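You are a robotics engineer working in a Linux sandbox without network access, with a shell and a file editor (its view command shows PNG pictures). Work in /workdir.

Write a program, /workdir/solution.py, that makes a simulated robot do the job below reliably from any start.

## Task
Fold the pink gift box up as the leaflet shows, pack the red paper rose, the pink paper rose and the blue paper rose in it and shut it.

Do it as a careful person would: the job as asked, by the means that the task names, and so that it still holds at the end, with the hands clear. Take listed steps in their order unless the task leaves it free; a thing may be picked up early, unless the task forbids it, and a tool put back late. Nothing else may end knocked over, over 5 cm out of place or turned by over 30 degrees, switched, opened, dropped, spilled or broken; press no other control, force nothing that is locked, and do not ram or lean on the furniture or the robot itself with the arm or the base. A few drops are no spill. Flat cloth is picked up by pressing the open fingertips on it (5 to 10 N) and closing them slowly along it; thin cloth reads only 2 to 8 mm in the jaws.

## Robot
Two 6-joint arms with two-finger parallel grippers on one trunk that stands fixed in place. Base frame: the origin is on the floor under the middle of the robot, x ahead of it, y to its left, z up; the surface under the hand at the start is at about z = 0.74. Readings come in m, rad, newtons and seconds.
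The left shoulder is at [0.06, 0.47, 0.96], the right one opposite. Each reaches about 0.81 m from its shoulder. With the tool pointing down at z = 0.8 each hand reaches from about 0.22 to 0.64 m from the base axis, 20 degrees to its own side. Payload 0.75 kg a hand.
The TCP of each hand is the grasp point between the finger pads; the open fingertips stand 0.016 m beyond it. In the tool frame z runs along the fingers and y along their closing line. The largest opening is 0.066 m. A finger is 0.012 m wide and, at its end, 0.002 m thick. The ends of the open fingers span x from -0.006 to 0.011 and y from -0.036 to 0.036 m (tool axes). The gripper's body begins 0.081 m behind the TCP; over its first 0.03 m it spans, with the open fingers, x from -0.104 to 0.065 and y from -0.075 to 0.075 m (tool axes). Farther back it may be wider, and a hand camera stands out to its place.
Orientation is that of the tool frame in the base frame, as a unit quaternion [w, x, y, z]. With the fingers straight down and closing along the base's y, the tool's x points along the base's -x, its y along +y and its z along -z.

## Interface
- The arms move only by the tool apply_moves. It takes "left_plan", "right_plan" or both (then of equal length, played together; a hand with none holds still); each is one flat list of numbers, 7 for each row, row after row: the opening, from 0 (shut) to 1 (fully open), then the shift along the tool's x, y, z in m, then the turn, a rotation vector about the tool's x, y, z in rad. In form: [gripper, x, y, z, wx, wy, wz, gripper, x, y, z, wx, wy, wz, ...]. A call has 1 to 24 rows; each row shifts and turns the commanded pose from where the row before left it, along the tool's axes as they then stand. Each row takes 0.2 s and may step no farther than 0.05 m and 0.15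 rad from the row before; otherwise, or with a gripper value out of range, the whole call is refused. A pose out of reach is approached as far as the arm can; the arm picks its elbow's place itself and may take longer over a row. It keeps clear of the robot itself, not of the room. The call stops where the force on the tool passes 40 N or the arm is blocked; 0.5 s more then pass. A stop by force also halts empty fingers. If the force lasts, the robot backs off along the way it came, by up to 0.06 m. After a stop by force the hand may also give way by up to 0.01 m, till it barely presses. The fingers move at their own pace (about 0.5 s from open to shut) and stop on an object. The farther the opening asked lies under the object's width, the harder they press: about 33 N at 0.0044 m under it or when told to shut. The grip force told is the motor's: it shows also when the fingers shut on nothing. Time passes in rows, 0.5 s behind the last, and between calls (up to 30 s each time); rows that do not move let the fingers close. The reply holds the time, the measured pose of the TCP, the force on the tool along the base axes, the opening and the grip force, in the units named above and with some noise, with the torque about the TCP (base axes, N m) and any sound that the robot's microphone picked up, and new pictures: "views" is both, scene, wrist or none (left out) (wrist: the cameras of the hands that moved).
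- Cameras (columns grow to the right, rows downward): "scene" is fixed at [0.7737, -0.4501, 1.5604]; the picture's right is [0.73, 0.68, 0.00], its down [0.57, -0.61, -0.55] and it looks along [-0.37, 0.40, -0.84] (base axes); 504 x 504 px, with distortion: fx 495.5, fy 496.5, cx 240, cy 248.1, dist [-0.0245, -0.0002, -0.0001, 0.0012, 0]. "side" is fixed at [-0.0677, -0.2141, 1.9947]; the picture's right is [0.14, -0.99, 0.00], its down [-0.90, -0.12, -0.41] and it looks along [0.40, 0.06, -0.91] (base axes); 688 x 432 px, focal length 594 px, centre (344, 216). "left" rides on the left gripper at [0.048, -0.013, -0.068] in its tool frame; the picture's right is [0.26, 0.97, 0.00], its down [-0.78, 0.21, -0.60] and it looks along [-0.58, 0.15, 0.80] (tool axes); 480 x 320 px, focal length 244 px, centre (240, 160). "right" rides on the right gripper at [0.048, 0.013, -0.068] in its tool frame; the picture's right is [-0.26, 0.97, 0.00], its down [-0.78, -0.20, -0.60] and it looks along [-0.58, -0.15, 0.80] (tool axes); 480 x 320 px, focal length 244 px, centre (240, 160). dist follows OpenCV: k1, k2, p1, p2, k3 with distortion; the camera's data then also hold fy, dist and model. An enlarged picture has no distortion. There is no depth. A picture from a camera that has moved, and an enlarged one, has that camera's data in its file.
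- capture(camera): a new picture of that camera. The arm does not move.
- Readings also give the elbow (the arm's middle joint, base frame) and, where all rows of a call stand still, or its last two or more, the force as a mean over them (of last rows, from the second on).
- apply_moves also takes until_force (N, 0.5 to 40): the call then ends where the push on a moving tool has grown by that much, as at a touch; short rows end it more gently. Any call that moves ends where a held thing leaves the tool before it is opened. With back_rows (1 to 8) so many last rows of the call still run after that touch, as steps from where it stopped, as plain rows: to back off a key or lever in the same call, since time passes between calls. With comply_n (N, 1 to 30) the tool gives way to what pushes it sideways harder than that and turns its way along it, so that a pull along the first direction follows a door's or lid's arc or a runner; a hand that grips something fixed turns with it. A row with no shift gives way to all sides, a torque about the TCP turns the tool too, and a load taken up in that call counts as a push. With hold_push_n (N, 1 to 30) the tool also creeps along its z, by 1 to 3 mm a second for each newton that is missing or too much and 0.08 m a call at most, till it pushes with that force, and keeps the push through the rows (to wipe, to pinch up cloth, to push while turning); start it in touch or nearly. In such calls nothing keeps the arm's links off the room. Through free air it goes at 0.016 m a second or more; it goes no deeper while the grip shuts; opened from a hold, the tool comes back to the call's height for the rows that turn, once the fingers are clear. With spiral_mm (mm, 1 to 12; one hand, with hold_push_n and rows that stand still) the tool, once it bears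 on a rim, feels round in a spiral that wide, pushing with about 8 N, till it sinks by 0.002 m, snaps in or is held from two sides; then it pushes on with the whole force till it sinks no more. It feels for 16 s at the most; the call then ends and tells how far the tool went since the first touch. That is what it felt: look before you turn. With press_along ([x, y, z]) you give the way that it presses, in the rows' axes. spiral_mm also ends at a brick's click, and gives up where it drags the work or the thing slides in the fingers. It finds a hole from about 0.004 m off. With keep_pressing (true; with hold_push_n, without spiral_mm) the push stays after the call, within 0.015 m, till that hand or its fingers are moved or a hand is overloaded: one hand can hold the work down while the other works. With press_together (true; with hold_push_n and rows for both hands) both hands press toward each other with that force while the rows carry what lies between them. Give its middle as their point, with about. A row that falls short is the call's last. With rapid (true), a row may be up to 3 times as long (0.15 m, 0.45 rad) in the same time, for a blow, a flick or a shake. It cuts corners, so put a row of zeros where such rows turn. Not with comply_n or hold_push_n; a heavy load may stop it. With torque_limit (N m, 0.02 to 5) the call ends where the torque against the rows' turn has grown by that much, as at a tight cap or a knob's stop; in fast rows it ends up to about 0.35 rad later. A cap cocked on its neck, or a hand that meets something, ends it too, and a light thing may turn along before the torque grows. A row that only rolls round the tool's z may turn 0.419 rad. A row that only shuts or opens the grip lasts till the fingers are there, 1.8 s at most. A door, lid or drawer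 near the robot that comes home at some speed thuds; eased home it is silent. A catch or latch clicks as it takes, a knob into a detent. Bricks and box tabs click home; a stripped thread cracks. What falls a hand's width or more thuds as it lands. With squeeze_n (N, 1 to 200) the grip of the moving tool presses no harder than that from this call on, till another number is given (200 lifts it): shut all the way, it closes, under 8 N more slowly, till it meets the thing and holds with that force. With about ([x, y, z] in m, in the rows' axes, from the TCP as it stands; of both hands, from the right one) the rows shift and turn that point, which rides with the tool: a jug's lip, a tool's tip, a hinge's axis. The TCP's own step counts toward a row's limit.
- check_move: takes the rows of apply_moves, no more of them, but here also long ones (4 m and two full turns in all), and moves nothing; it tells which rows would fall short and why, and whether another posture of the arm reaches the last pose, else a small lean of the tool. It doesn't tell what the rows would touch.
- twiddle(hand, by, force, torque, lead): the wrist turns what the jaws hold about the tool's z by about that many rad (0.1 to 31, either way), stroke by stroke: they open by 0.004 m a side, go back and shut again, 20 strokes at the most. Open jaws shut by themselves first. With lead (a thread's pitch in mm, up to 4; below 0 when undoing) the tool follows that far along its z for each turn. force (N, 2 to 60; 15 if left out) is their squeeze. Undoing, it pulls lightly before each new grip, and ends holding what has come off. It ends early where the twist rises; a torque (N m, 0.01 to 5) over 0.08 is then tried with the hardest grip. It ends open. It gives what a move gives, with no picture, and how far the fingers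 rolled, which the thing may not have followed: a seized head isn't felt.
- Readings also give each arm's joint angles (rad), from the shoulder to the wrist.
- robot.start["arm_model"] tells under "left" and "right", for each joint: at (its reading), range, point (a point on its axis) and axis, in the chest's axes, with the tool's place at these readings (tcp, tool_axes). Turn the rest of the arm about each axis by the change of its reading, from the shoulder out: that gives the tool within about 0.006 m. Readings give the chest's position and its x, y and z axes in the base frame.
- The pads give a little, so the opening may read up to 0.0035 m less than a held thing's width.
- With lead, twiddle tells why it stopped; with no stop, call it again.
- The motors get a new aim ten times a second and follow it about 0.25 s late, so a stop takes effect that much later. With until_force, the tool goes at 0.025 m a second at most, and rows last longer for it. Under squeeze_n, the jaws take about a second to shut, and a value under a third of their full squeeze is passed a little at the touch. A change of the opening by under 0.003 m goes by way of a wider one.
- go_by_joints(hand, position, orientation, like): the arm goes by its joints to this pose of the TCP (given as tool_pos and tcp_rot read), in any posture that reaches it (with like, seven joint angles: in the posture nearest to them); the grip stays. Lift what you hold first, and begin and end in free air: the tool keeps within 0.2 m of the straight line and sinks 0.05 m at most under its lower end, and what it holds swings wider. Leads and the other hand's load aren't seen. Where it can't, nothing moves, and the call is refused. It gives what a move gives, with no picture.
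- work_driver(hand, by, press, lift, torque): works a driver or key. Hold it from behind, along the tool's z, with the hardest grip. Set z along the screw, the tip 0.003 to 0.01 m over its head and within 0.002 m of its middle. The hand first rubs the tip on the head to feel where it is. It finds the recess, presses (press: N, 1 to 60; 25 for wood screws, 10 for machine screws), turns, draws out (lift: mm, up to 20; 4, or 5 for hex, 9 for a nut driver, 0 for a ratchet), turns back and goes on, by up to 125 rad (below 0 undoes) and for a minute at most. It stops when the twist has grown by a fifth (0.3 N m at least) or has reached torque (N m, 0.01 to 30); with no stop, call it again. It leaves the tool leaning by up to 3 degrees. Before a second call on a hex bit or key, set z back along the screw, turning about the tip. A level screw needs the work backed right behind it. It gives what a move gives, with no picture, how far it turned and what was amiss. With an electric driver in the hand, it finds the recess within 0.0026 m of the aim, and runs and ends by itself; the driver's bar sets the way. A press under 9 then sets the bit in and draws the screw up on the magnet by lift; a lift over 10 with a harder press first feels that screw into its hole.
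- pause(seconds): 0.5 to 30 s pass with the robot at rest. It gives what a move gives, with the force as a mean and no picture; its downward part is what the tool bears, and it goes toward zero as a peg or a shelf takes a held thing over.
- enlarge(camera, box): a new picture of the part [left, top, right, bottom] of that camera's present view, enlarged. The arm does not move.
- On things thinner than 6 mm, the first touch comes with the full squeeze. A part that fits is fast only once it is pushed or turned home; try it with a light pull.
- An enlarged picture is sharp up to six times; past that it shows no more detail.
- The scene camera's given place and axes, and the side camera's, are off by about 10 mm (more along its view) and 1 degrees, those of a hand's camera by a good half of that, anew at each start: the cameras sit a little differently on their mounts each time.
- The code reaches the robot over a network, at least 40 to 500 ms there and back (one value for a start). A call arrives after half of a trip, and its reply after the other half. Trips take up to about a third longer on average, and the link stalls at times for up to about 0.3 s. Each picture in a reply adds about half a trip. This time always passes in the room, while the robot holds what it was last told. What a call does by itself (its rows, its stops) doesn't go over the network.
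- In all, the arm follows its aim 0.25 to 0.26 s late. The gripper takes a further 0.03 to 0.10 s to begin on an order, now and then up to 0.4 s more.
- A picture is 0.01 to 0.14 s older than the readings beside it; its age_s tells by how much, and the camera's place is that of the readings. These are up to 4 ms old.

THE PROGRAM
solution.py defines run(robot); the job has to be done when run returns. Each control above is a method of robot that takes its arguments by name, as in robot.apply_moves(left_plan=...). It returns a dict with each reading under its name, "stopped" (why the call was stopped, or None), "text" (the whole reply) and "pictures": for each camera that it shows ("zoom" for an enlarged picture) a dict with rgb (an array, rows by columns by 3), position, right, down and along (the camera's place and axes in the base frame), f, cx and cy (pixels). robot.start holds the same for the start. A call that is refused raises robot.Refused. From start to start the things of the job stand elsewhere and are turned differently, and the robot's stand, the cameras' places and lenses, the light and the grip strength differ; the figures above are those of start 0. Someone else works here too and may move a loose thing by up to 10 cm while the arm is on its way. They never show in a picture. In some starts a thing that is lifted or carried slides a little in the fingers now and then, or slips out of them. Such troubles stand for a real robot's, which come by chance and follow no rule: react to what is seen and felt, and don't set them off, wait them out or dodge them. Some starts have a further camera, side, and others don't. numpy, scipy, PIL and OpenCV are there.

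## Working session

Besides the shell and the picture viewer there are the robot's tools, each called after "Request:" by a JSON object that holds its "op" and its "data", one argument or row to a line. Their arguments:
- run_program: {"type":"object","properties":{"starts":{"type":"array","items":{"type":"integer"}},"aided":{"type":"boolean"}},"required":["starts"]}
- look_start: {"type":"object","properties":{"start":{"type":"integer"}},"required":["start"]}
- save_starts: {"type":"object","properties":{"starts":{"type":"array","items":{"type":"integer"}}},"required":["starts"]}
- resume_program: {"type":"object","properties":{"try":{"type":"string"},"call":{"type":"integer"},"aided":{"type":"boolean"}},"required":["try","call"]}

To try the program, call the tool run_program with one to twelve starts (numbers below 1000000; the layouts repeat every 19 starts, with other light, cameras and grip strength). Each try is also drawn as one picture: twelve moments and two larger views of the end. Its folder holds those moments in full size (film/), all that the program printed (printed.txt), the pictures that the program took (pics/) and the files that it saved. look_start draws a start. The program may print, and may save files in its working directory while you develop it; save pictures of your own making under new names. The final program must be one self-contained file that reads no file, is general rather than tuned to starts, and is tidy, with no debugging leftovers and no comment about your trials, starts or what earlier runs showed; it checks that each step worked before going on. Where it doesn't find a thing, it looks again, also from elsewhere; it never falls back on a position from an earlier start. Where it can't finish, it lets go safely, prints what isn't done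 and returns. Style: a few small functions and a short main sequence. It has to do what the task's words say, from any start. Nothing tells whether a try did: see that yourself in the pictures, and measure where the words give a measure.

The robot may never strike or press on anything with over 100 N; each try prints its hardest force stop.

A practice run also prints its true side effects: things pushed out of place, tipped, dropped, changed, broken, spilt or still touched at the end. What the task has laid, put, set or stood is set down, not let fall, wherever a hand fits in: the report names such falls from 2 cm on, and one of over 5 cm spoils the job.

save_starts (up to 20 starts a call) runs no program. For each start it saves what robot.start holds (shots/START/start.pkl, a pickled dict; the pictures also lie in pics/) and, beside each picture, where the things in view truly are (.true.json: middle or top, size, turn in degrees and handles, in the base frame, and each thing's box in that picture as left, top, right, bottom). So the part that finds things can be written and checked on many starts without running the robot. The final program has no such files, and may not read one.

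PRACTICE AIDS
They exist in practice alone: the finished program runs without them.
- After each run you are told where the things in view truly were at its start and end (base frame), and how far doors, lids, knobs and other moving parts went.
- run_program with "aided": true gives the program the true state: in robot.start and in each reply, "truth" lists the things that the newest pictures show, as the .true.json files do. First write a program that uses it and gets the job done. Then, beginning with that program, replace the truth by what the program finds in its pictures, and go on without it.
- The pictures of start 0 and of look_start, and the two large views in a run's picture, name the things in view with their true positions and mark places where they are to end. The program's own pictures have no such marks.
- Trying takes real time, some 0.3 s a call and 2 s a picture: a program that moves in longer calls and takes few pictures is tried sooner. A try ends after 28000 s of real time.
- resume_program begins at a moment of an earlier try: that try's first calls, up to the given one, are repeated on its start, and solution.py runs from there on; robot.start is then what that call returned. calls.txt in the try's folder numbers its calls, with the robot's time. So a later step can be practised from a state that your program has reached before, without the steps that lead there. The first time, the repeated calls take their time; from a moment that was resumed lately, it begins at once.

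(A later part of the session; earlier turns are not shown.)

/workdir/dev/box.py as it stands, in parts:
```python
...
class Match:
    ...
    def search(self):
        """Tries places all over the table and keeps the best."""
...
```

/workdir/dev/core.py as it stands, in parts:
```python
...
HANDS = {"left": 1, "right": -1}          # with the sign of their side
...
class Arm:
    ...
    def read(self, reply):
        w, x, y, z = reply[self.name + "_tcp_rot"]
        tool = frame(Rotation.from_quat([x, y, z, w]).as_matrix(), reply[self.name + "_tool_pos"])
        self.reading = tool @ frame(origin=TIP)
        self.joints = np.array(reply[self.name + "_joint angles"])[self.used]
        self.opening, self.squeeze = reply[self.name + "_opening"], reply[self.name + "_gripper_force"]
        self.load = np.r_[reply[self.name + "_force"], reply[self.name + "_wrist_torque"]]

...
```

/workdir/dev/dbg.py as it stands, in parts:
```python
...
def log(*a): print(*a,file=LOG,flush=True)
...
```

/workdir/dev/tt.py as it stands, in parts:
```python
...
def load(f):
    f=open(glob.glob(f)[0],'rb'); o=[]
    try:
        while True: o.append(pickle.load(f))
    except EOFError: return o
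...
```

View /workdir/tmp/a.png

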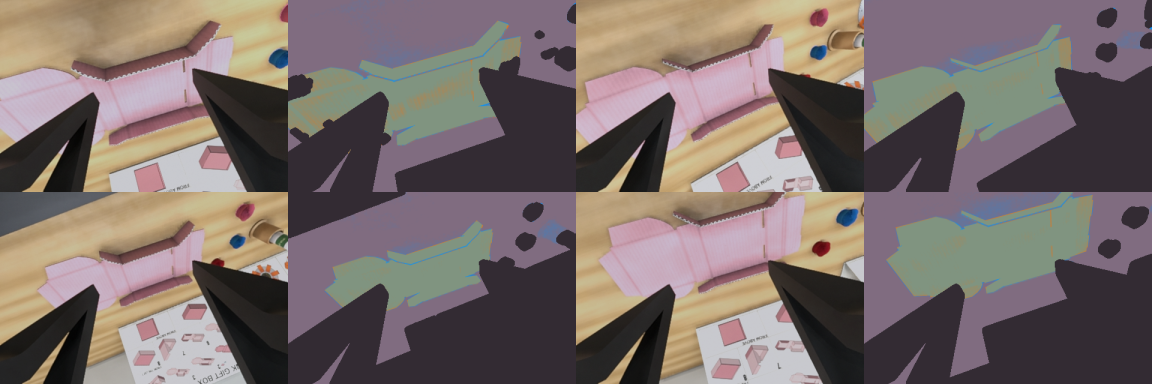

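```bash
cd /workdir; cat vb.sh; ./vb.sh 075_start17 419 470 | cut -c1-170; echo; ./vb.sh 075_start17 601 622 | cut -c1-170
```

```text
#!/bin/bash
# vb.sh RUN from to : hand states
awk -v a=$2 -v b=$3 '{n=$1; gsub(/[^0-9]/,"",n); if (n+0>=a && n+0<=b) print}' /workdir/runs/$1/verb.txt | sed 's/  */ /g; s/\[ /[/g; s/\. / /g; s/\.\]/]/g; s/ \]/]/g; s/-0\([] ]\)/0\1/g'
>[419] fold_pass [-90, 43, 0, 168, 33]
[420] r:[-85.8 -2.4 165.4] m[0 -2 -2] F[-3 -6 -1] op65.8,0N | [372 -84 0]
[421] r:[-85.6 -0.5 53.2] m[0 0 2] F[0 1 2] op65.8,0N | [372 -84 0]
[422] r:[-86.6 -1.1 7.5] m[-1 -1 0] F[1 1 2] op65.8,0N | [372 -84 0]
[423] r:[-87.5 -0.1 0.7] m[-1 0 0] F[-2 -6 24] op65.7,0N | [372 -83 0]
[424] r:[-85.1 0 1.8] m[-1 0 1] F[-3 -7 23] op58.7,5N | [370 -83 0]
[425] r:[-85 0 1.9] m[-2 0 1] F[-4 -7 23] op58.5,13N | [370 -83 0]
[426] r:[-85 0 2.3] m[-2 0 1] F[-4 -6 23] op58.4,13N | Ns=2 [370 -83 0]
[427] r:[-85 0 2.3] m[-2 0 0] F[-3 -5 22] op58.4,13N | [370 -83 0]
[428] r:[-84.8 0 4] m[-2 0 0] F[-4 -5 23] op58.1,12N | Ns=6 [370 -83 0]
[429] r:[-83.1 -0.5 5.8] m[-1 -1 0] F[-3 -4 22] op54.0,0N | Ns=0 [370 -83 0]
[430] r:[-86.4 0.6 6.6] m[0 1 0] F[3 4 14] op65.6,0N | [372 -83 0]
[431] r:[-86.8 2.6 50.2] m[-1 3 -2] F[5 7 -2] op65.5,0N | [372 -83 0]
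>[435] fold_pass [-90, 43, 0, 168, 33]
[436] r:[-85.5 -2.2 166.1] m[1 -2 -2] F[-3 -5 -1] op65.5,0N | [372 -83 0]
[437] r:[-87.5 0.2 52.8] m[-1 0 2] F[0 1 2] op65.5,0N | [372 -83 0]
[438] r:[-86.8 -2.1 7.8] m[-1 -2 0] F[1 0 2] op65.5,0N | [372 -83 0]
[439] r:[-85.7 -1.3 1.3] m[0 -1 0] F[-3 -7 22] op65.5,0N | [373 -82 0]
[440] r:[-83.7 -1.1 1.1] m[0 -1 0] F[-3 -5 21] op58.7,7N | [371 -82 0]
[441] r:[-83.5 -1.1 1.2] m[-1 -1 0] F[-4 -6 21] op58.3,16N | [371 -82 0]
[442] r:[-83.5 -1.2 1.4] m[-1 -1 0] F[-3 -4 26] op58.3,16N | [371 -82 0]
[443] r:[-83.7 -1.2 2.1] m[-1 -1 0] F[-4 -6 23] op58.3,15N | Ns=2 [371 -82 0]
[444] r:[-83.5 -0.9 3.7] m[-1 -1 0] F[-3 -5 22] op58.2,15N | Ns=7 [371 -82 0]
[445] r:[-81.6 -1.5 5.6] m[1 -2 0] F[-1 -2 20] op53.6,0N | Ns=0 [370 -82 0]
[446] r:[-85.4 -0.9 6.2] m[0 -1 0] F[4 4 13] op65.9,0N | [373 -82 0]
[447] r:[-86.5 2.2 51] m[0 2 -2] F[4 5 -2] op66.4,0N | [371 -84 0]
>[451] fold_pass [-90, 43, 0, 168, 33]
[452] r:[-86.7 -2.3 165.5] m[-1 -2 -2] F[-2 -4 -1] op66.4,0N | [371 -84 0]
[453] r:[-86.2 -0.4 53] m[0 0 2] F[1 1 2] op66.4,0N | [371 -84 0]
[454] r:[-87.2 -0.2 8.3] m[-1 0 0] F[0 2 2] op66.4,0N | [371 -84 0]
[455] r:[-87 -0.7 1.3] m[-1 -1 0] F[-3 -5 25] op65.6,0N | [371 -83 0]
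[456] r:[-85.2 -0.9 1.3] m[-1 -1 0] F[-1 -4 21] op59.6,8N | [370 -83 0]
[457] r:[-85.1 -0.9 1.4] m[-2 -1 0] F[-4 -5 22] op59.5,13N | [370 -83 0]
[458] r:[-85.2 -0.9 1.8] m[-2 -1 0] F[-3 -5 23] op59.5,13N | Ns=1 [370 -83 0]
[459] r:[-85.2 -0.8 2.2] m[-2 -1 0] F[-3 -4 23] op59.0,12N | [370 -83 0]
[460] r:[-85.2 -0.9 2.6] m[-2 -1 0] F[-3 -4 22] op59.0,13N | Ns=4 [370 -83 0]
[461] r:[-84.8 -0.8 4.8] m[-2 -1 0] F[-3 -4 22] op58.8,12N | Ns=10 [370 -83 0]
[462] r:[-83.3 -1.1 6.5] m[-1 -1 0] F[-3 -3 20] op54.7,0N | Ns=0 [370 -83 0]
[463] r:[-85.8 0.3 7.4] m[0 0 0] F[3 4 14] op65.3,0N | [372 -83 0]
[464] r:[-86.4 0.7 50.4] m[0 1 -2] F[4 6 -3] op65.6,0N | [372 -84 0]
>[468] fold_pass [-90, 43, 0, 168, 33]
[469] r:[-86.9 -2.5 166.3] m[-1 -3 -2] F[-3 -6 0] op65.6,0N | [372 -84 0]
[470] r:[-85.6 0.3 53] m[1 0 2] F[0 2 2] op65.6,0N | [372 -84 0]

>[601] fold_pass [-90, 43, 0, 168, 33]
[602] r:[-87.1 -2.8 165.6] m[-1 -3 -3] F[-3 -6 -2] op66.1,0N | [366 -84 1]
[603] r:[-86.1 1.1 53.7] m[0 1 3] F[0 1 2] op66.1,0N | [366 -84 1]
[604] r:[-85.7 -0.4 8.3] m[0 0 0] F[1 2 2] op66.1,0N | [366 -84 1]
[605] r:[-86.2 -2.2 1.2] m[0 -2 0] F[-2 -6 24] op66.1,0N | [367 -84 1]
[606] r:[-84.5 -2.2 1.2] m[-1 -2 0] F[-3 -6 23] op59.6,9N | [365 -84 1]
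[607] r:[-84.5 -2.2 1.3] m[-1 -2 0] F[-3 -7 24] op59.5,17N | [365 -84 1]
[608] r:[-84.5 -2.2 1.5] m[-1 -2 0] F[-3 -6 24] op59.6,16N | Ns=1 [365 -84 1]
[609] r:[-84.4 -1.9 1.8] m[-1 -2 0] F[-4 -7 25] op59.6,16N | Ns=3 [365 -84 1]
[610] r:[-84.4 -2 2.3] m[-1 -2 0] F[-2 -5 26] op59.6,16N | Ns=4 [365 -84 1]
[611] r:[-84.4 -2.3 4.8] m[-1 -2 0] F[-3 -7 24] op59.1,15N | Ns=10 [365 -84 1]
[612] r:[-83.9 -1.9 6.8] m[-1 -2 0] F[-2 -5 24] op58.7,14N | Ns=16 [365 -84 1]
[613] r:[-82.6 -2 10.9] m[-2 -2 0] F[-5 -6 23] op57.6,10N | Ns=27 [365 -84 1]
[614] r:[-79.3 -1.7 15] m[-2 -2 -2] F[-4 -6 23] op48.6,0N | Ns=11 [366 -84 1]
[615] r:[-82.3 0.3 18.3] m[-1 0 -1] F[3 3 17] op64.4,0N | [370 -82 1]
[616] r:[-86.4 0.6 50.1] m[0 1 -2] F[3 5 -3] op65.8,0N | [369 -83 1]
>[620] fold_pass [-90, 43, 8, 168, 33]
[621] r:[-86.6 -1.5 166.6] m[-1 -2 -2] F[-3 -6 -1] op65.8,0N | [369 -83 1]
[622] r:[-84.9 -0.2 53.5] m[0 0 2] F[1 1 2] op65.8,0N | [369 -83 1]
```

```bash
cd /workdir; cat > tmp/seq.py <<'E'
import re,sys,glob
for d in sorted(glob.glob(f'/workdir/runs/{sys.argv[1]}_start*'),key=lambda s:int(s.split('start')[1])):
    out=[]; key=None
    for l in open(d+'/log.txt'):
        if l.startswith('=='):
            key=next((v for k,v in {'far side':'Fs','near side':'Ns','lock the front':'iw','far wing':'Fw','near wing':'Nw','the flap':'fl','back wall':'bw'}.items() if k in l),None)
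            if key: out.append('| '+key)
        elif key and 'see#' in l:
            m=re.search(key+r'=(-?\d+)/(-?\d+)',l); out.append(m[2] if m else '>')
        elif key and 'STOPPED' in l: out.append('!')
    print(d.split('start')[1].rjust(3),' '.join(out))
E
python3 tmp/seq.py 075; python3 tmp/seq.py 070
```

```text
  0 | Fs 0 11 ! 31 ! 56 > ! 82 87 88 | Ns 1 > 0 0 6 28 ! 29 > 54 ! 69 ! > 83 ! 83 > 93 | iw -0 4 6 > 10 14 14 ! > 14 ! 42 96 | Fw 1 > > 31 56 > > 96 | Nw 1 32 97 | fl 1 ! 16 48 62 | bw > > 28 42
  1 | Fs 0 7 29 80 ! 83 ! 83 > ! 83 84 | Ns 1 17 ! 28 35 81 97 | iw 0 6 13 16 16 ! > 16 40 92 | Fw 0 ! > 21 59 > > 99 | Nw 1 ! 25 89 ! 101 | fl 1 34 > 65 | bw > > 27 42
  2 | Fs 0 12 31 53 > ! 86 ! 86 ! 86 | Ns 1 > ! 8 30 ! > 56 92 92 | iw 0 6 12 14 14 > 14 ! 46 86 | Fw 0 > > 19 58 > > 90 ! 96 | Nw 1 > 11 40 ! 94 | fl 1 5 > 20 63 | bw ! > > 27 43
  4 | Fs 1 11 22 38 82 > 84 90 | Ns 1 17 37 81 95 | iw 0 4 ! 8 9 > 9 10 10 10 46 96 | Fw 1 > > 31 65 > > 99 | Nw 1 ! 3 27 91 102 | fl 1 36 > 63 | bw > > 26 44
  5 | Fs 0 24 41 81 91 | Ns 1 24 42 ! 83 96 | iw 0 7 15 ! > 15 18 18 > 18 48 86 | Fw 0 ! > 33 > 97 | Nw 1 32 98 | fl 1 > 39 61 | bw > > 29 43
  6 | Fs 0 1 10 30 69 > 84 ! 86 | Ns 1 12 32 79 96 | iw -0 -1 -0 > 1 2 5 5 > 5 36 69 > 69 98 | Fw 0 > 6 32 66 > 100 | Nw 1 2 34 85 102 | fl 1 18 58 | bw > > 27 43
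  9 | Fs 0 ! 9 ! 29 52 > 84 ! 84 > ! 84 ! 84 > 86 | Ns 1 11 31 81 ! 97 | iw -0 -0 1 > 9 10 13 > 14 14 14 45 98 | Fw 0 > 4 29 64 > 99 | Nw 1 4 ! 22 93 102 | fl 1 30 > 63 | bw > > 28 43
 10 | Fs 0 7 29 79 83 90 | Ns 0 11 31 79 96 | iw -0 7 12 12 ! > 12 46 89 | Fw 0 ! > 14 ! 42 99 | Nw 0 > > 0 2 32 ! 32 ! 98 | fl 1 35 62 | bw > > 27 44
 13 | Fs 0 10 20 ! 29 > ! 40 82 > 90 | Ns 1 ! 9 > 29 30 ! > ! 32 > 60 > 94
 17 | Fs 0 22 37 81 > ! 81 > 97 | Ns 0 0 0 0 0 0 0 0 0 0 0 0 11 31 ! 36 > 80 > ! 81 ! > 96 | iw 0 -0 2 > 6 6 10 > 10 14 13 ! 14 14 > 14 42 86 | Fw 1 > 25 66 > 100 | Nw 1 ! 1 1 30 91 > 101 | fl 1 28 ! > 64 | bw > > 28 44
  0 
  1 | Fs 0 12 31 67 86 !
  3 | Fs 0 24 45 ! 86 94 | Ns 1 16 37 ! 82 97
  7 | Fs 0 10 33 57 > 84 95 | Ns 0 0 17 37 81 96 | Fw 0 > 23 59 > 89 | Nw 1 ! 0 0 0 12 > 42 90 | bw > > > 12 10 10
  8 | Fs 0 ! 12 33 ! 57 > ! 83 ! 83 87 | Ns 0 0 > 0 0 3 12 32 80 96 | Fw 0 ! > 1 14 > 40 59 ! > > 91 | Nw 1 ! 21 86 | bw ! > > > 20 22 22
 14 | Fs 0 10 32 43 > 85 ! 85 87 | Ns 1 > ! 1 22 42 82 96 | Fw 1 > 15 59 > 88 | Nw 1 13 ! 36 88 | bw > > > 14 12 10
```

```bash
cd /workdir; cat > tmp/lift.py <<'E'
import re,sys,glob,numpy as np
rows=[]
for d in sorted(glob.glob('/workdir/runs/07[05]_start*')):
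    ang={}; cur=None
    for l in open(d+'/verb.txt'):
        if l.startswith('>'):
            if cur: rows.append(cur)
            cur=None
            m=re.match(r'>\[(\d+)\] fold_pass \[(-?\d+), (\d+), (\d+), (\d+), (\d+)\]',l)
            if m and m[4]=='0':
                k={('90','43'):'Fs',('-90','43'):'Ns',('90','44'):'iw',('-90','34'):'Nw'}.get((m[2],m[3])) or ('Fw' if m[5]=='170' else 'fl')
                cur=dict(run=d[-11:].split('/')[-1],n=int(m[1]),k=k,seq=[],a0=ang.get(k,0))
            continue
        for k,v in re.findall(r'(\w\w)=(-?\d+)',l): ang[k]=int(v)
        m=re.search(r':\[\s*(\S+)\s+(\S+)\s+(\S+?)\s*\] m.*F\[\s*(\S+)\s+(\S+)\s+(\S+?)\s*\] op([\d.]+),(\d+)N',l)
        if cur and m: cur['seq'].append((float(m[3]),float(m[6]),float(m[7]),int(m[8]),ang.get(cur['k'],0),float(m[1]),float(m[4])))
    if cur: rows.append(cur)
for r in rows:
    if r['k']!=sys.argv[1] or r['a0']>3: continue
    s=r['seq']; i=next((i for i,x in enumerate(s) if x[0]<4.5),None)
    if i is None: continue
    print(r['run'][-7:].rjust(7),str(r['n']).rjust(4),f'z{s[i][0]:4.1f} F{s[i][1]:3.0f} |',' '.join(f'{x[4]}/{x[3]}' for x in s[i+1:i+11]),'=>',s[-1][4])
E
python3 tmp/lift.py Ns; python3 tmp/lift.py Fs
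```

```text
start14  362 z 0.7 F 20 | 0/17 0/16 1/16 2/16 4/15 9/15 15/13 1/0 1/0 1/0 => 1
start14  381 z 1.3 F 22 | 1/3 1/16 1/16 3/16 7/16 13/14 19/12 30/9 45/6 45/4 => 22
_start3  345 z 1.5 F 25 | 0/7 0/14 1/14 1/13 4/13 10/12 16/11 27/8 43/5 16/0 => 16
_start7  375 z 1.1 F 18 | 0/12 0/12 2/12 3/11 4/12 10/11 0/0 0/0 0/0 => 0
_start7  392 z 1.2 F 18 | 0/12 0/11 2/12 2/11 4/12 10/10 16/9 27/7 43/4 17/0 => 17
_start8  332 z 1.0 F 22 | 0/11 0/10 2/10 3/10 4/10 10/15 0/0 0/0 0/0 => 0
_start8  370 z 1.1 F 19 | 0/16 0/16 0/16 2/16 4/16 10/14 15/13 0/0 0/0 0/0 => 0
_start8  388 z 1.5 F 21 | 0/9 0/13 1/13 3/13 4/12 9/11 0/0 0/0 0/0 => 0
_start8  405 z 0.8 F 24 | 0/7 0/16 1/15 3/16 7/16 13/14 18/13 3/0 3/0 3/0 => 3
_start8  423 z 1.1 F 25 | 3/10 3/16 4/16 6/16 7/15 13/14 19/13 30/9 12/0 12/0 => 12
_start0  448 z 1.7 F 26 | 0/14 0/13 2/13 3/13 4/13 10/12 0/0 0/0 0/0 => 0
_start0  465 z 1.6 F 25 | 0/13 0/13 1/13 3/13 3/13 10/12 0/0 0/0 0/0 => 0
_start0  482 z 1.0 F 25 | 0/17 0/16 0/17 2/16 4/15 10/14 16/13 6/0 6/0 6/0 => 6
_start1  371 z 0.6 F 25 | 0/13 0/13 2/13 3/13 4/13 10/12 16/10 28/13 43/6 17/0 => 17
start10  341 z 1.5 F 21 | 0/12 0/12 1/13 2/12 4/12 9/11 15/11 27/8 11/0 11/0 => 11
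start13  411 z 2.4 F 26 | 1/6 1/4 1/11 3/11 4/11 10/10 16/11 26/9 9/0 9/0 => 9
start17  419 z 0.7 F 24 | 0/5 0/13 2/13 2/13 6/12 0/0 0/0 0/0 => 0
start17  435 z 1.3 F 22 | 0/7 0/16 0/16 2/15 7/15 0/0 0/0 0/0 => 0
start17  451 z 1.3 F 25 | 0/8 0/13 1/13 1/12 4/13 10/12 0/0 0/0 0/0 => 0
start17  468 z 1.3 F 24 | 0/7 0/16 0/16 2/16 7/15 0/0 0/0 0/0 => 0
start17  484 z 1.2 F 22 | 0/6 0/14 1/13 3/13 7/12 0/0 0/0 0/0 => 0
start17  500 z 1.1 F 25 | 0/8 0/16 1/16 2/16 4/15 10/14 0/0 0/0 0/0 => 0
start17  517 z 1.1 F 20 | 0/1 0/16 2/16 3/16 7/15 0/0 0/0 0/0 => 0
start17  533 z 1.0 F 20 | 0/14 0/13 1/13 2/13 4/13 10/12 0/0 0/0 0/0 => 0
start17  550 z 1.3 F 21 | 0/13 0/13 0/13 2/13 4/12 9/12 0/0 0/0 0/0 => 0
start17  567 z 1.2 F 22 | 0/13 0/13 0/13 3/13 4/13 10/12 0/0 0/0 0/0 => 0
start17  584 z 1.0 F 19 | 0/9 0/12 1/12 2/13 4/12 10/11 0/0 0/0 0/0 => 0
start17  601 z 1.2 F 24 | 0/9 0/17 1/16 3/16 4/16 10/15 16/14 27/10 11/0 11/0 => 11
_start2  412 z 1.6 F 21 | 1/5 1/5 2/13 4/12 4/12 10/11 16/10 28/8 8/0 8/0 => 8
_start4  516 z 1.1 F 24 | 0/9 1/16 1/16 3/16 4/16 10/14 16/13 27/10 43/5 17/0 => 17
_start5  302 z 0.3 F 21 | 0/15 0/11 1/10 3/10 4/10 10/9 15/8 27/12 44/7 49/6 => 24
_start6  352 z 1.2 F 21 | 1/10 1/10 2/10 3/10 5/9 10/9 16/9 28/10 12/0 12/0 => 12
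_start9  456 z 1.3 F 22 | 0/15 0/14 2/14 3/14 5/14 10/13 16/12 28/9 11/0 11/0 => 11
_start1  225 z 2.5 F 25 | 0/13 0/13 0/14 2/13 4/13 9/12 15/10 26/16 12/0 12/0 => 12
start14  225 z 1.5 F 23 | 0/12 0/13 1/13 2/12 4/12 9/12 15/10 26/13 10/0 10/0 => 10
_start3  269 z-0.4 F 23 | 0/11 0/11 1/11 3/11 3/12 10/10 15/9 26/13 44/9 48/9 => 24
_start7  265 z 2.0 F 24 | 0/9 0/9 0/9 2/9 4/9 9/8 15/11 26/8 10/0 10/0 => 10
_start8  208 z 1.1 F 22 | 0/2 1/4 2/16 2/16 7/16 13/14 19/14 30/9 12/0 12/0 => 12
_start0  298 z 0.3 F 23 | 0/16 0/16 1/16 2/16 4/16 9/15 15/14 26/10 11/0 11/0 => 11
_start1  216 z 2.4 F 25 | 0/14 0/13 0/13 1/13 3/13 9/12 15/11 26/16 7/0 7/0 => 7
start10  244 z 1.2 F 24 | 1/5 1/12 2/12 2/12 4/12 10/11 16/11 27/8 7/0 7/0 => 7
start13  266 z-0.6 F 23 | 0/16 0/16 1/16 2/16 4/16 10/15 15/14 27/9 10/0 10/0 => 10
start17  294 z 1.4 F 24 | 0/7 0/16 0/15 2/16 6/15 12/14 17/12 29/15 44/8 44/7 => 22
_start2  264 z 1.4 F 23 | 0/13 0/13 2/13 3/13 4/12 10/12 16/11 27/13 12/0 12/0 => 12
_start4  393 z 0.7 F 25 | 0/13 1/13 1/13 3/12 4/12 9/12 15/10 27/12 11/0 11/0 => 11
_start5  229 z 1.4 F 23 | 0/12 0/12 0/12 2/13 4/12 9/11 15/10 26/12 44/9 49/9 => 24
_start6  228 z 1.9 F 19 | 0/6 1/10 1/10 2/10 4/10 9/9 15/8 1/0 1/0 1/0 => 1
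_start6  246 z 1.2 F 23 | 1/6 1/10 2/10 3/10 4/9 10/9 16/8 27/6 10/0 10/0 => 10
_start9  247 z 2.6 F 24 | 0/9 0/14 1/14 2/14 4/14 10/13 15/12 26/9 9/0 9/0 => 9
```

```bash
cd /workdir; ./vb.sh 075_start4 196 232 | cut -c1-200; ./vb.sh 075_start4 262 296 | cut -c1-200; ./vb.sh 075_start4 112 125 | cut -c1-150
```

```text
>[196] drag []
[197] r:[-0.8 -164.2 211.4] m[-1 1 5] F[0 5 1] op0.0,26N | [366 -85 -37]
[198] r:[-1 -168.6 53.6] m[-1 -4 -1] F[1 1 2] op0.0,26N | [366 -85 -37]
[199] r:[-0.1 -166 9.3] m[0 -1 0] F[0 -2 2] op0.0,25N | [366 -85 -37]
[200] r:[0.7 -162.4 3.8] m[1 3 1] F[1 -3 7] op0.0,26N | [368 -83 -37]
[201] l:[-3.7 26.4 225.9] m[-4 1 -15] F[-4 1 0] op0.1,25N | [368 -82 -37]
[202] l:[-3.3 26.3 53.2] m[-3 1 -2] F[2 0 1] op0.1,25N | [368 -82 -37]
[203] l:[-1.7 26.2 5.2] m[-2 1 -4] F[-8 3 4] op0.1,25N | [368 -82 -37]
[204] l:[2.7 25.4 4.7] m[3 0 2] F[-5 1 15] op0.1,25N | [369 -83 -37]
[205] r:[75.1 -133.6 3.7] m[0 0 0] F[2 1 1] op0.3,1N l:[-8.3 20.2 4.9] m[0 0 0] F[-3 0 3] op0.1,25N | [365 -83 -29]
[206] r:[108.8 -122.7 78.1] m[-3 2 3] F[1 0 -5] op0.1,0N l:[-9.1 12.8 82.2] m[9 -2 7] F[1 0 -4] op0.1,25N | [364 -82 -27]
[209] anchor left
[214] anchor right
>[218] drag []
[219] r:[-2 -166.2 210.5] m[-2 -1 4] F[3 4 1] op0.0,24N | [364 -82 -27]
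[220] r:[0.5 -165.7 53.8] m[0 -1 -1] F[0 0 3] op0.0,24N | [364 -82 -27]
[221] r:[-0.5 -165.3 9.6] m[-1 0 1] F[0 1 2] op0.0,24N | [364 -82 -27]
[222] r:[0 -164.8 3.8] m[0 0 1] F[-2 -3 8] op0.0,24N | [364 -82 -27]
[223] l:[0.5 22.8 230.1] m[0 -2 -11] F[-10 5 -2] op0.0,25N | [365 -82 -27]
[224] l:[-2.8 28.4 51.7] m[-3 3 -3] F[0 0 1] op0.0,25N | [365 -82 -27]
[225] l:[-2.2 25.8 5.3] m[-2 1 -4] F[-7 4 3] op0.0,25N | [365 -82 -27]
[226] l:[2.3 24.1 4.9] m[2 -1 2] F[-6 4 14] op0.0,26N | [365 -82 -27]
[227] r:[25.3 -157.4 4.1] m[0 0 0] F[2 0 1] op0.2,1N l:[0.6 22.5 5.2] m[0 0 0] F[-1 1 3] op0.0,25N | [365 -83 -26]
[228] r:[86.6 -144.5 75.9] m[-2 1 1] F[0 0 -4] op0.1,0N l:[-6.8 11.8 82.2] m[3 -5 7] F[0 0 -3] op0.0,26N | [364 -83 -24]
[231] anchor left
>[262] drag []
[263] r:[-1.3 -162.3 210.5] m[-1 3 6] F[3 4 1] op0.1,24N | [364 -82 -20]
[264] r:[0.5 -165.9 54.6] m[1 -1 0] F[0 1 2] op0.1,24N | [364 -82 -20]
[265] r:[0.4 -166.7 7.4] m[0 -2 -2] F[0 1 2] op0.1,24N | [364 -82 -20]
[266] r:[1.2 -165.3 4.1] m[1 0 2] F[1 -1 4] op0.1,24N | [364 -81 -20]
[267] l:[-2.6 24.6 230.2] m[-3 0 -10] F[-10 7 -3] op0.1,26N | [364 -81 -20]
[268] l:[-3.5 27.8 53.5] m[-3 3 -2] F[0 0 2] op0.1,26N | [364 -81 -20]
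[269] l:[1.3 29.3 7.4] m[1 4 -2] F[-6 4 2] op0.1,25N | [364 -81 -20]
[270] l:[4.5 26.1 4.8] m[4 1 2] F[-8 9 15] op0.1,26N | [364 -81 -20]
[271] r:[67.1 -160.6 3.7] m[0 -2 1] F[-5 -3 4] op0.1,24N l:[-11.3 3.3 5] m[-4 -13 3] F[11 0 17] op0.1,26N | [352 -93 -13]
[272] r:[64 -158.1 74.2] m[-3 1 -1] F[0 0 -3] op0.1,24N l:[-8.8 15.2 67.5] m[-1 -1 -7] F[0 0 -2] op0.1,25N | [353 -90 -13]
>[280] drag []
[281] r:[-0.3 -164.6 210.9] m[0 0 4] F[3 4 0] op0.0,24N | [353 -90 -13]
[282] r:[-1.2 -167.7 52.5] m[-1 -3 -2] F[-1 0 3] op0.0,24N | [353 -90 -13]
[283] r:[-1.1 -165.8 9.2] m[-1 -1 0] F[-1 -1 2] op0.0,23N | [353 -90 -13]
[284] r:[-0.5 -163 3.8] m[0 2 1] F[-3 -3 4] op0.0,24N | [353 -90 -13]
[285] l:[-2.4 26.8 230.3] m[-2 2 -11] F[-9 7 -2] op0.2,26N | [354 -89 -13]
[286] l:[-1.6 27.1 53.6] m[-2 2 -1] F[1 -1 2] op0.2,26N | [354 -89 -13]
[287] l:[-1.1 27.8 6.7] m[-1 3 -2] F[-5 5 2] op0.2,26N | [354 -89 -13]
[288] l:[2.3 24.2 5] m[2 -1 2] F[-4 5 12] op0.2,26N | [355 -89 -13]
[289] r:[58.4 -151.2 3.9] m[3 1 1] F[-8 -2 10] op0.0,23N l:[31.9 46.7 4.8] m[26 16 2] F[-1 -5 10] op0.2,25N | [387 -79 -10]
[290] r:[56 -150.7 74.7] m[1 2 0] F[1 0 -4] op0.0,24N l:[10.6 31 67.3] m[4 0 -8] F[0 0 -2] op0.2,27N | [384 -79 -10]
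>[112] carry_rose []
[113] l:[-183 184.2 134.2] m[0 1 -1] F[-4 1 0] op66.0,0N | [349 -161 -39]
[114] l:[-183.5 182 48.5] m[-1 -1 1] F[1 0 2] op66.0,0N | [349 -161 -39]
[115] l:[-184.7 182 5.2] m[-2 -1 -2] F[0 -2 2] op66.0,0N | [349 -161 -39]
[116] l:[-183.3 185.5 6.2] m[0 3 -1] F[-1 0 1] op47.9,0N | [349 -161 -39]
[117] w l:[-183.5 185.6 6.2] m[-1 3 -1] F[-3 1 0] op40.2,5N | [349 -161 -39]
[118] w l:[-183.6 185.7 6.2] m[-1 3 -1] F[-2 1 0] op40.2,5N | [349 -161 -39]
[119] l:[-181.4 184.6 110.4] m[1 2 0] F[0 0 -4] op40.2,4N | [349 -161 -39]
[120] l:[-178.4 284.2 114.5] m[0 0 0] F[-2 -1 0] op40.1,4N | [349 -161 -39]
[121] l:[-178.3 184.8 106.6] m[4 2 -3] F[-6 1 0] op40.2,5N | [349 -161 -39]
[122] l:[-179.3 186 5.5] m[4 3 -2] F[-1 1 5] op40.2,5N | [349 -161 -39]
[123] l:[-179.6 186.3 4.1] m[3 3 -3] F[-1 1 1] op49.1,0N | [349 -161 -39]
[124] l:[-180.8 186 97.2] m[2 3 -3] F[1 0 -3] op49.1,0N | [349 -161 -39]
```

```bash
cd /workdir; cat > tmp/drag.py <<'E'
import re,sys,glob,numpy as np
num=r'\[\s*(\S+)\s+(\S+)\s+(\S+?)\s*\]'
for d in sorted(glob.glob(f'/workdir/runs/{sys.argv[1]}_start*')):
    L=open(d+'/verb.txt').read().split('\n'); stops={int(x) for x in re.findall(r'call (\d+) STOPPED',open(d+'/log.txt').read())}
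    for i,l in enumerate(L):
        if not(l.startswith('>') and 'drag' in l): continue
        blk=[]
        for k in L[i+1:]:
            if k.startswith('>') or not k: break
            if 'anchor' not in k: blk.append(k)
        two=[j for j,k in enumerate(blk) if ' r:' in k and ' l:' in k]
        if not two: continue
        j=two[0]; pl=lambda k:np.array(list(map(float,re.findall(num,k)[-1])))
        F=lambda k:[np.round(list(map(float,f))) for f in re.findall('F'+num,k)]
        a,b=pl(blk[j-1]),pl(blk[-1]); n=int(re.match(r'\[(\d+)',blk[j])[1])
        r=[k for k in blk[:j] if ' r:' in k][-1]
        if abs(a[2])>6: print(d.split('start')[1].rjust(2),n,a,'->',b,'press r',F(r)[0][2],'l',F(blk[j-1])[0][2],'pull',*F(blk[j]),'!' if n in stops else '')
E
python3 tmp/drag.py 075
```

```text
 0 169 [370. -85.  23.] -> [371. -85.  13.] press r 11.0 l 12.0 pull [10. -3. 12.] [-7.  5. 10.] 
 0 187 [374. -84.  13.] -> [369. -85.  10.] press r 13.0 l 14.0 pull [10. -1. 14.] [ 1. -3. 15.] 
 0 205 [371. -84.  10.] -> [368. -85.   7.] press r 14.0 l 11.0 pull [13. -0. 15.] [-4.  4. 12.] 
 0 223 [371. -84.   7.] -> [368. -85.   6.] press r 9.0 l 11.0 pull [12.  1. 13.] [-2.  4. 12.] 
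 0 359 [335. -93.   8.] -> [374. -80.   1.] press r 14.0 l 11.0 pull [-6. -3.  9.] [-9.  3. 13.] 
 0 630 [400. -94.  -7.] -> [377. -85.  -4.] press r 10.0 l 12.0 pull [-2. -1.  0.] [-6.  7.  2.] !
 1 141 [358. -59.  -9.] -> [372. -84.  -2.] press r 14.0 l 11.0 pull [-9.  1. 14.] [-4. 10. 10.] 
13 169 [376. -73. -14.] -> [386. -81.  -6.] press r 13.0 l 12.0 pull [2. 0. 1.] [ 3. -3.  0.] !
17 183 [374. -82.  26.] -> [374. -85.  13.] press r 10.0 l 13.0 pull [11. -4. 11.] [-6.  5. 12.] 
17 201 [375. -84.  13.] -> [366. -85.   8.] press r 18.0 l 16.0 pull [13. -3. 13.] [ 2. -3. 19.] 
17 219 [367. -85.   8.] -> [365. -87.   4.] press r 14.0 l 12.0 pull [12. -1. 14.] [-6.  6. 14.] 
 2 153 [372. -85.  27.] -> [378. -84.  11.] press r 11.0 l 14.0 pull [10. -2. 12.] [-6.  4. 11.] 
 2 171 [380. -82.  12.] -> [372. -87.   5.] press r 16.0 l 10.0 pull [10. -1. 12.] [ 0.  1. 12.] 
 4 205 [369. -83. -37.] -> [364. -82. -27.] press r 7.0 l 15.0 pull [2. 1. 1.] [-3.  0.  3.] !
 4 227 [365. -82. -27.] -> [364. -83. -24.] press r 8.0 l 14.0 pull [ 2. -0.  1.] [-1.  1.  3.] !
 4 249 [368. -80. -24.] -> [364. -82. -20.] press r 12.0 l 12.0 pull [2. 1. 1.] [-0.  0.  3.] !
 4 271 [364. -81. -20.] -> [353. -90. -13.] press r 4.0 l 15.0 pull [-5. -3.  4.] [11.  0. 17.] 
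 4 289 [355. -89. -13.] -> [384. -79. -10.] press r 4.0 l 12.0 pull [-8. -2. 10.] [-1. -5. 10.] 
 4 318 [385. -79. -10.] -> [367. -87.  -3.] press r 6.0 l 14.0 pull [-6. -1.  8.] [12. -0. 16.] 
 5 136 [381. -92. -17.] -> [369. -84.  -7.] press r 12.0 l 11.0 pull [-11.  -6.  18.] [15. -2. 16.] 
 5 154 [371. -83.  -7.] -> [368. -84.  -3.] press r 14.0 l 16.0 pull [-13.  -3.  19.] [15. -1. 17.] 
 6 933 [369. -23.  -9.] -> [380. -33.  -4.] press r 12.0 l 11.0 pull [-11.  -2.  13.] [-4.  8.  9.] 
 9 136 [364. -80.  18.] -> [365. -82.   9.] press r 13.0 l 11.0 pull [10. -1. 13.] [-6.  7. 11.] 
 9 154 [368. -80.   9.] -> [365. -81.   7.] press r 13.0 l 16.0 pull [12. -2. 14.] [-5. 13. 18.] 
 9 172 [367. -80.   7.] -> [357. -86.   3.] press r 14.0 l 8.0 pull [12.  0. 16.] [-1.  6.  9.] 
 9 973 [365. -25.  -7.] -> [372. -29.  -3.] press r 14.0 l 11.0 pull [-10.  -2.  14.] [-5.  4.  9.] 
```

```bash
cd /workdir; ./vb.sh 075_start1 1014 1027 | cut -c1-130; grep -A8 "1027\] carry" runs/075_start1/log.txt | cut -c1-130; ./vb.sh 075_start9 1224 1237 | cut -c1-130;  grep -A6 "1237\] carry" runs/075_start9/log.txt | cut -c1-130; cat runs/075_start1/printed.txt | tail; ls runs/075_start1
```

```text
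>[1017] carry_rose [0]
[1018] l:[43.7 248.8 136.1] m[1 -1 1] F[3 -3 0] op65.3,0N | [306 -54 0]
[1019] l:[42.1 252.5 46.7] m[0 3 0] F[1 0 2] op65.3,0N | [306 -54 0]
[1020] l:[39.3 250.6 7.1] m[-3 1 0] F[-1 1 3] op65.3,0N | [306 -54 0]
[1021] l:[43.8 247.3 5.9] m[1 -2 -1] F[-3 2 2] op52.2,0N | [306 -54 0]
[1022] w l:[44.6 246.6 6.2] m[2 -3 -1] F[0 -1 2] op34.4,0N | [306 -54 0]
[1023] w l:[44.5 247 6.1] m[2 -3 -1] F[-1 1 2] op19.2,0N | [306 -54 0]
[1024] w l:[45.2 247.8 6] m[3 -2 -1] F[-3 4 1] op0.2,19N | [306 -54 0]
[1025] w l:[45.4 247.7 6.1] m[3 -2 -1] F[-3 3 1] op0.2,18N | [306 -54 0]
[1026] l:[44.9 246.9 6.2] m[3 -3 -1] F[0 1 1] op46.0,0N | [306 -54 0]
[1027] l:[44.4 246.9 98.3] m[2 -3 -2] F[1 0 -2] op46.0,0N | [306 -54 0]
[1027] carry l pink False [346. 197.] [327. -65.] lean 12
[1031] see#98 l mf0.1 at [313. -53.   0.] err [6.7 1.3 0.3] 
[1043] sight** pink[340. 269.]e3
[1056] carry l pink True [340. 269.] [333. -65.] lean 12
[1060] see#102 l mf0.2 at [311. -54.   0.] err [4.7 0.2 0.1] 
[1064] sight blue[634.  74.]e3
[1076] carry l blue True [634.  74.] [585. 120.] lean 34
[1080] see#104 l mf0.1 at [310. -53.   0.] err [4.4 0.8 0.3] 
[1084] sight blue[584. 121.]e3
>[1227] carry_rose [0]
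[1228] l:[24.7 331.9 137.1] m[-1 -1 2] F[4 -2 -1] op65.6,0N | [300 -54 0]
[1229] l:[24.2 333.4 45.9] m[-1 0 -1] F[1 0 2] op65.6,0N | [300 -54 0]
[1230] l:[24.3 333.4 6.4] m[-1 0 -1] F[1 -1 2] op65.6,0N | [300 -54 0]
[1231] l:[23.9 334.7 6.2] m[-1 1 -1] F[-4 2 1] op47.2,0N | [300 -54 0]
[1232] w l:[24.7 334.9 6.2] m[-1 2 -1] F[-3 2 2] op31.8,0N | [300 -54 0]
[1233] w l:[25.1 334.7 6] m[0 1 -1] F[-2 1 1] op16.6,0N | [300 -54 0]
[1234] w l:[25.4 333.8 6.4] m[0 1 -1] F[-2 1 1] op0.2,9N | [300 -54 0]
[1235] w l:[25.4 333.7 6.4] m[0 1 -1] F[-2 1 1] op0.2,9N | [300 -54 0]
[1236] l:[25.4 334.5 6.4] m[0 1 -1] F[-2 2 1] op46.0,0N | [300 -54 0]
[1237] l:[27.2 333.6 100.9] m[2 0 1] F[-1 0 -3] op46.0,0N | [300 -54 0]
[1237] carry l blue False [329. 282.] [287. -32.] lean 12
[1241] see#110 l mf0.1 at [306. -53.   1.] err [6.4 0.9 0.6] 
[1253] sight** blue[282. 351.]e6
[1266] carry l blue True [282. 351.] [286. -33.] lean 12
[1270] see#114 l mf0.1 at [309. -53.   1.] err [9.5 1.3 0.8] 
== [1270] 2379s shut the lid | Fs=89 Ns=91 FF=90 NF=90 FB=87 NB=87 fw=89 wt=81 iw=98 bw=43 Fw=98 Nw=102 fl=62 [300. -54.   0.]
[1278] see#115 r mf0.2 at [307. -53.   1.] err [7.5 1.1 0.5] bw=38/42 lid=5/0
calls.txt
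film
film.png
log.txt
looks.pkl
pics
printed.txt
snaps.pkl
solution.py
texts.txt
verb.txt
```

```bash
cd /workdir; sed -n '/lock the front/,/far wing/p' runs/075_start17/log.txt | cut -c1-170 | sed 's/err \[[^]]*\]//; s/the force on the tool passed its limit//' | tail -22; grep -h "STOPPED" runs/075_start*/log.txt | grep -v "40 N" | cut -c1-170
```

```text
== [853] 1922s fold and lock the front | Fs=89 Ns=90 FF=88 NF=88 FB=87 NB=88 [335. -56.   0.]
[860] see#85 l mf0.1 at [338. -56.   0.]  iw=1/0
[880] see#86 l mf0.1 at [340. -64.   0.]  iw=1/-0
[901] see#87 l mf0.1 at [342. -71.   0.]  iw=2/2
[921] see#88 r mf0.1 at [335. -46.   0.]  
[947] see#89 l mf0.1 at [335. -58.   0.]  iw=6/6
[970] see#90 l mf0.1 at [337. -63.   0.]  iw=5/6
[994] see#91 l mf0.1 at [339. -68.   0.]  iw=9/10
[1016] see#92 r mf0.1 at [336. -49.  -0.]  
[1034] see#93 l mf0.1 at [335. -51.  -0.]  iw=8/10
[1058] see#94 l mf0.1 at [337. -63.  -0.]  iw=11/14
[1074] see#95 l mf0.1 at [337. -65.  -1.]  iw=10/13
   call 1082 STOPPED stopped in row 6 (left hand):  at 40 N 
[1092] see#96 l mf0.1 at [339. -80.  -1.]  iw=12/14
[1096] see#97 l mf0.1 at [339. -80.  -1.]  fw=3/-0 wt=1/1 iw=10/14
[1118] see#98 r mf0.1 at [337. -46.  -0.]  
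[1126] see#99 l mf0.1 at [336. -46.  -0.]  fw=2/0 wt=4/1 iw=6/14
[1141] see#100 l mf0.2 at [336. -44.  -0.]  fw=43/43 wt=2/-0 iw=42/42
   call 1162 SOUND ['heard: click, click']
[1175] see#101 l mf0.1 at [335. -43.   0.]  fw=90/89 wt=67/93 iw=89/86
== [1175] 2672s raise the far wing | Fs=91 Ns=92 FF=90 NF=90 FB=86 NB=87 fw=89 wt=93 iw=86 [331. -42.   0.]
   call 398 STOPPED stopped in row 9 (right hand): the force on the tool passed its limit at 45 N 
   call 836 STOPPED stopped in row 3 (right hand): the force on the tool passed its limit at 45 N 
   call 120 STOPPED stopped in row 13 (left hand): the arm was blocked (hand on something outside); the commanded pose is now the measured one
```

```bash
cd /workdir; cat > tmp/wb.py <<'E'
exec(open('/workdir/dev/tt.py').read())
def old(rgb):
    pixels = rgb[::4, ::4].reshape(-1, 3).astype(float)
    pixels = pixels[pixels.max(axis=1) > 0.5 * np.percentile(pixels.max(axis=1), 90)]
    yellow = (pixels[:, 1] - pixels[:, 2]) / pixels.sum(axis=1)
    return np.median(pixels[yellow > np.percentile(yellow, 92) - 0.03], axis=0)
def new(rgb):
    pixels = rgb[::4, ::4].reshape(-1, 3).astype(float)
    red, green, blue = pixels.T
    pixels = pixels[(red > 0.4 * np.percentile(red, 90)) & (blue > 0.4 * red) & (green > 0.7 * red)]
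    yellow = (pixels[:, 1] - pixels[:, 2]) / pixels.sum(axis=1)
    return np.median(pixels[yellow > np.percentile(yellow, 92) - 0.03], axis=0)
for f in sorted(glob.glob('/workdir/runs/075*/looks.pkl')+glob.glob('/workdir/runs/070*/looks.pkl')):
    L=load(f); s=''
    for h in HANDS:
        for g in (old,new):
            c=np.array([g(d['picture']['rgb']) for d in L if d['hand']==h])
            if not len(c): continue
            r=np.c_[c[:,1]/c[:,0],c[:,2]/c[:,0]]*100
            if g is new: s+=f' {h[0]} G/R {r[:,0].min():.0f}-{r[:,0].max():.0f} B/R {r[:,1].min():.0f}-{r[:,1].max():.0f} R {c[:,0].min():.0f}-{c[:,0].max():.0f} (old B/R {o[:,1].min():.0f}-{o[:,1].max():.0f}) |'
            o=r
    print(f.split('/')[-2],s)
E
python3 tmp/wb.py
```

```text
070_start0  l G/R 89-90 B/R 67-71 R 150-201 (old B/R 64-71) | r G/R 87-88 B/R 66-70 R 183-203 (old B/R 66-70) |
070_start1  l G/R 85-86 B/R 65-68 R 197-229 (old B/R 65-68) | r G/R 86-87 B/R 67-68 R 181-224 (old B/R 66-69) |
070_start14  l G/R 83-85 B/R 59-63 R 165-202 (old B/R 59-63) | r G/R 85-87 B/R 61-64 R 169-217 (old B/R 61-64) |
070_start3  l G/R 71-72 B/R 45-47 R 173-210 (old B/R 42-46) | r G/R 84-86 B/R 58-62 R 150-190 (old B/R 58-62) |
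070_start7  l G/R 83-85 B/R 60-64 R 174-208 (old B/R 59-64) | r G/R 86-88 B/R 65-69 R 168-223 (old B/R 65-69) |
070_start8  l G/R 84-86 B/R 64-67 R 162-194 (old B/R 64-67) | r G/R 84-87 B/R 63-67 R 152-206 (old B/R 63-67) |
075_start0  l G/R 88-90 B/R 67-71 R 154-214 (old B/R 64-71) | r G/R 86-88 B/R 65-71 R 171-212 (old B/R 65-71) |
075_start1  l G/R 85-86 B/R 65-68 R 187-241 (old B/R 64-68) | r G/R 86-87 B/R 66-69 R 180-223 (old B/R 66-69) |
075_start10  l G/R 82-84 B/R 57-60 R 152-223 (old B/R 55-60) | r G/R 82-84 B/R 57-61 R 154-204 (old B/R 57-61) |
075_start13  l G/R 86-88 B/R 61-64 R 167-207 (old B/R 60-64) | r G/R 84-96 B/R 60-69 R 223-255 (old B/R 60-69) |
075_start17  l G/R 81-83 B/R 57-60 R 154-206 (old B/R 50-60) | r G/R 81-82 B/R 57-59 R 174-224 (old B/R 57-60) |
075_start2  l G/R 84-85 B/R 60-63 R 168-202 (old B/R 60-63) | r G/R 82-84 B/R 58-61 R 166-220 (old B/R 58-61) |
075_start4  l G/R 85-87 B/R 62-67 R 155-228 (old B/R 28-68) | r G/R 79-80 B/R 55-58 R 168-229 (old B/R 55-58) |
075_start5  l G/R 83-85 B/R 62-67 R 170-250 (old B/R 61-67) | r G/R 81-83 B/R 58-61 R 186-243 (old B/R 58-61) |
075_start6  l G/R 80-82 B/R 54-56 R 148-185 (old B/R 52-57) | r G/R 82-84 B/R 56-60 R 156-195 (old B/R 56-60) |
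075_start9  l G/R 86-89 B/R 65-69 R 149-200 (old B/R 64-69) | r G/R 84-86 B/R 62-66 R 166-204 (old B/R 62-66) |
```

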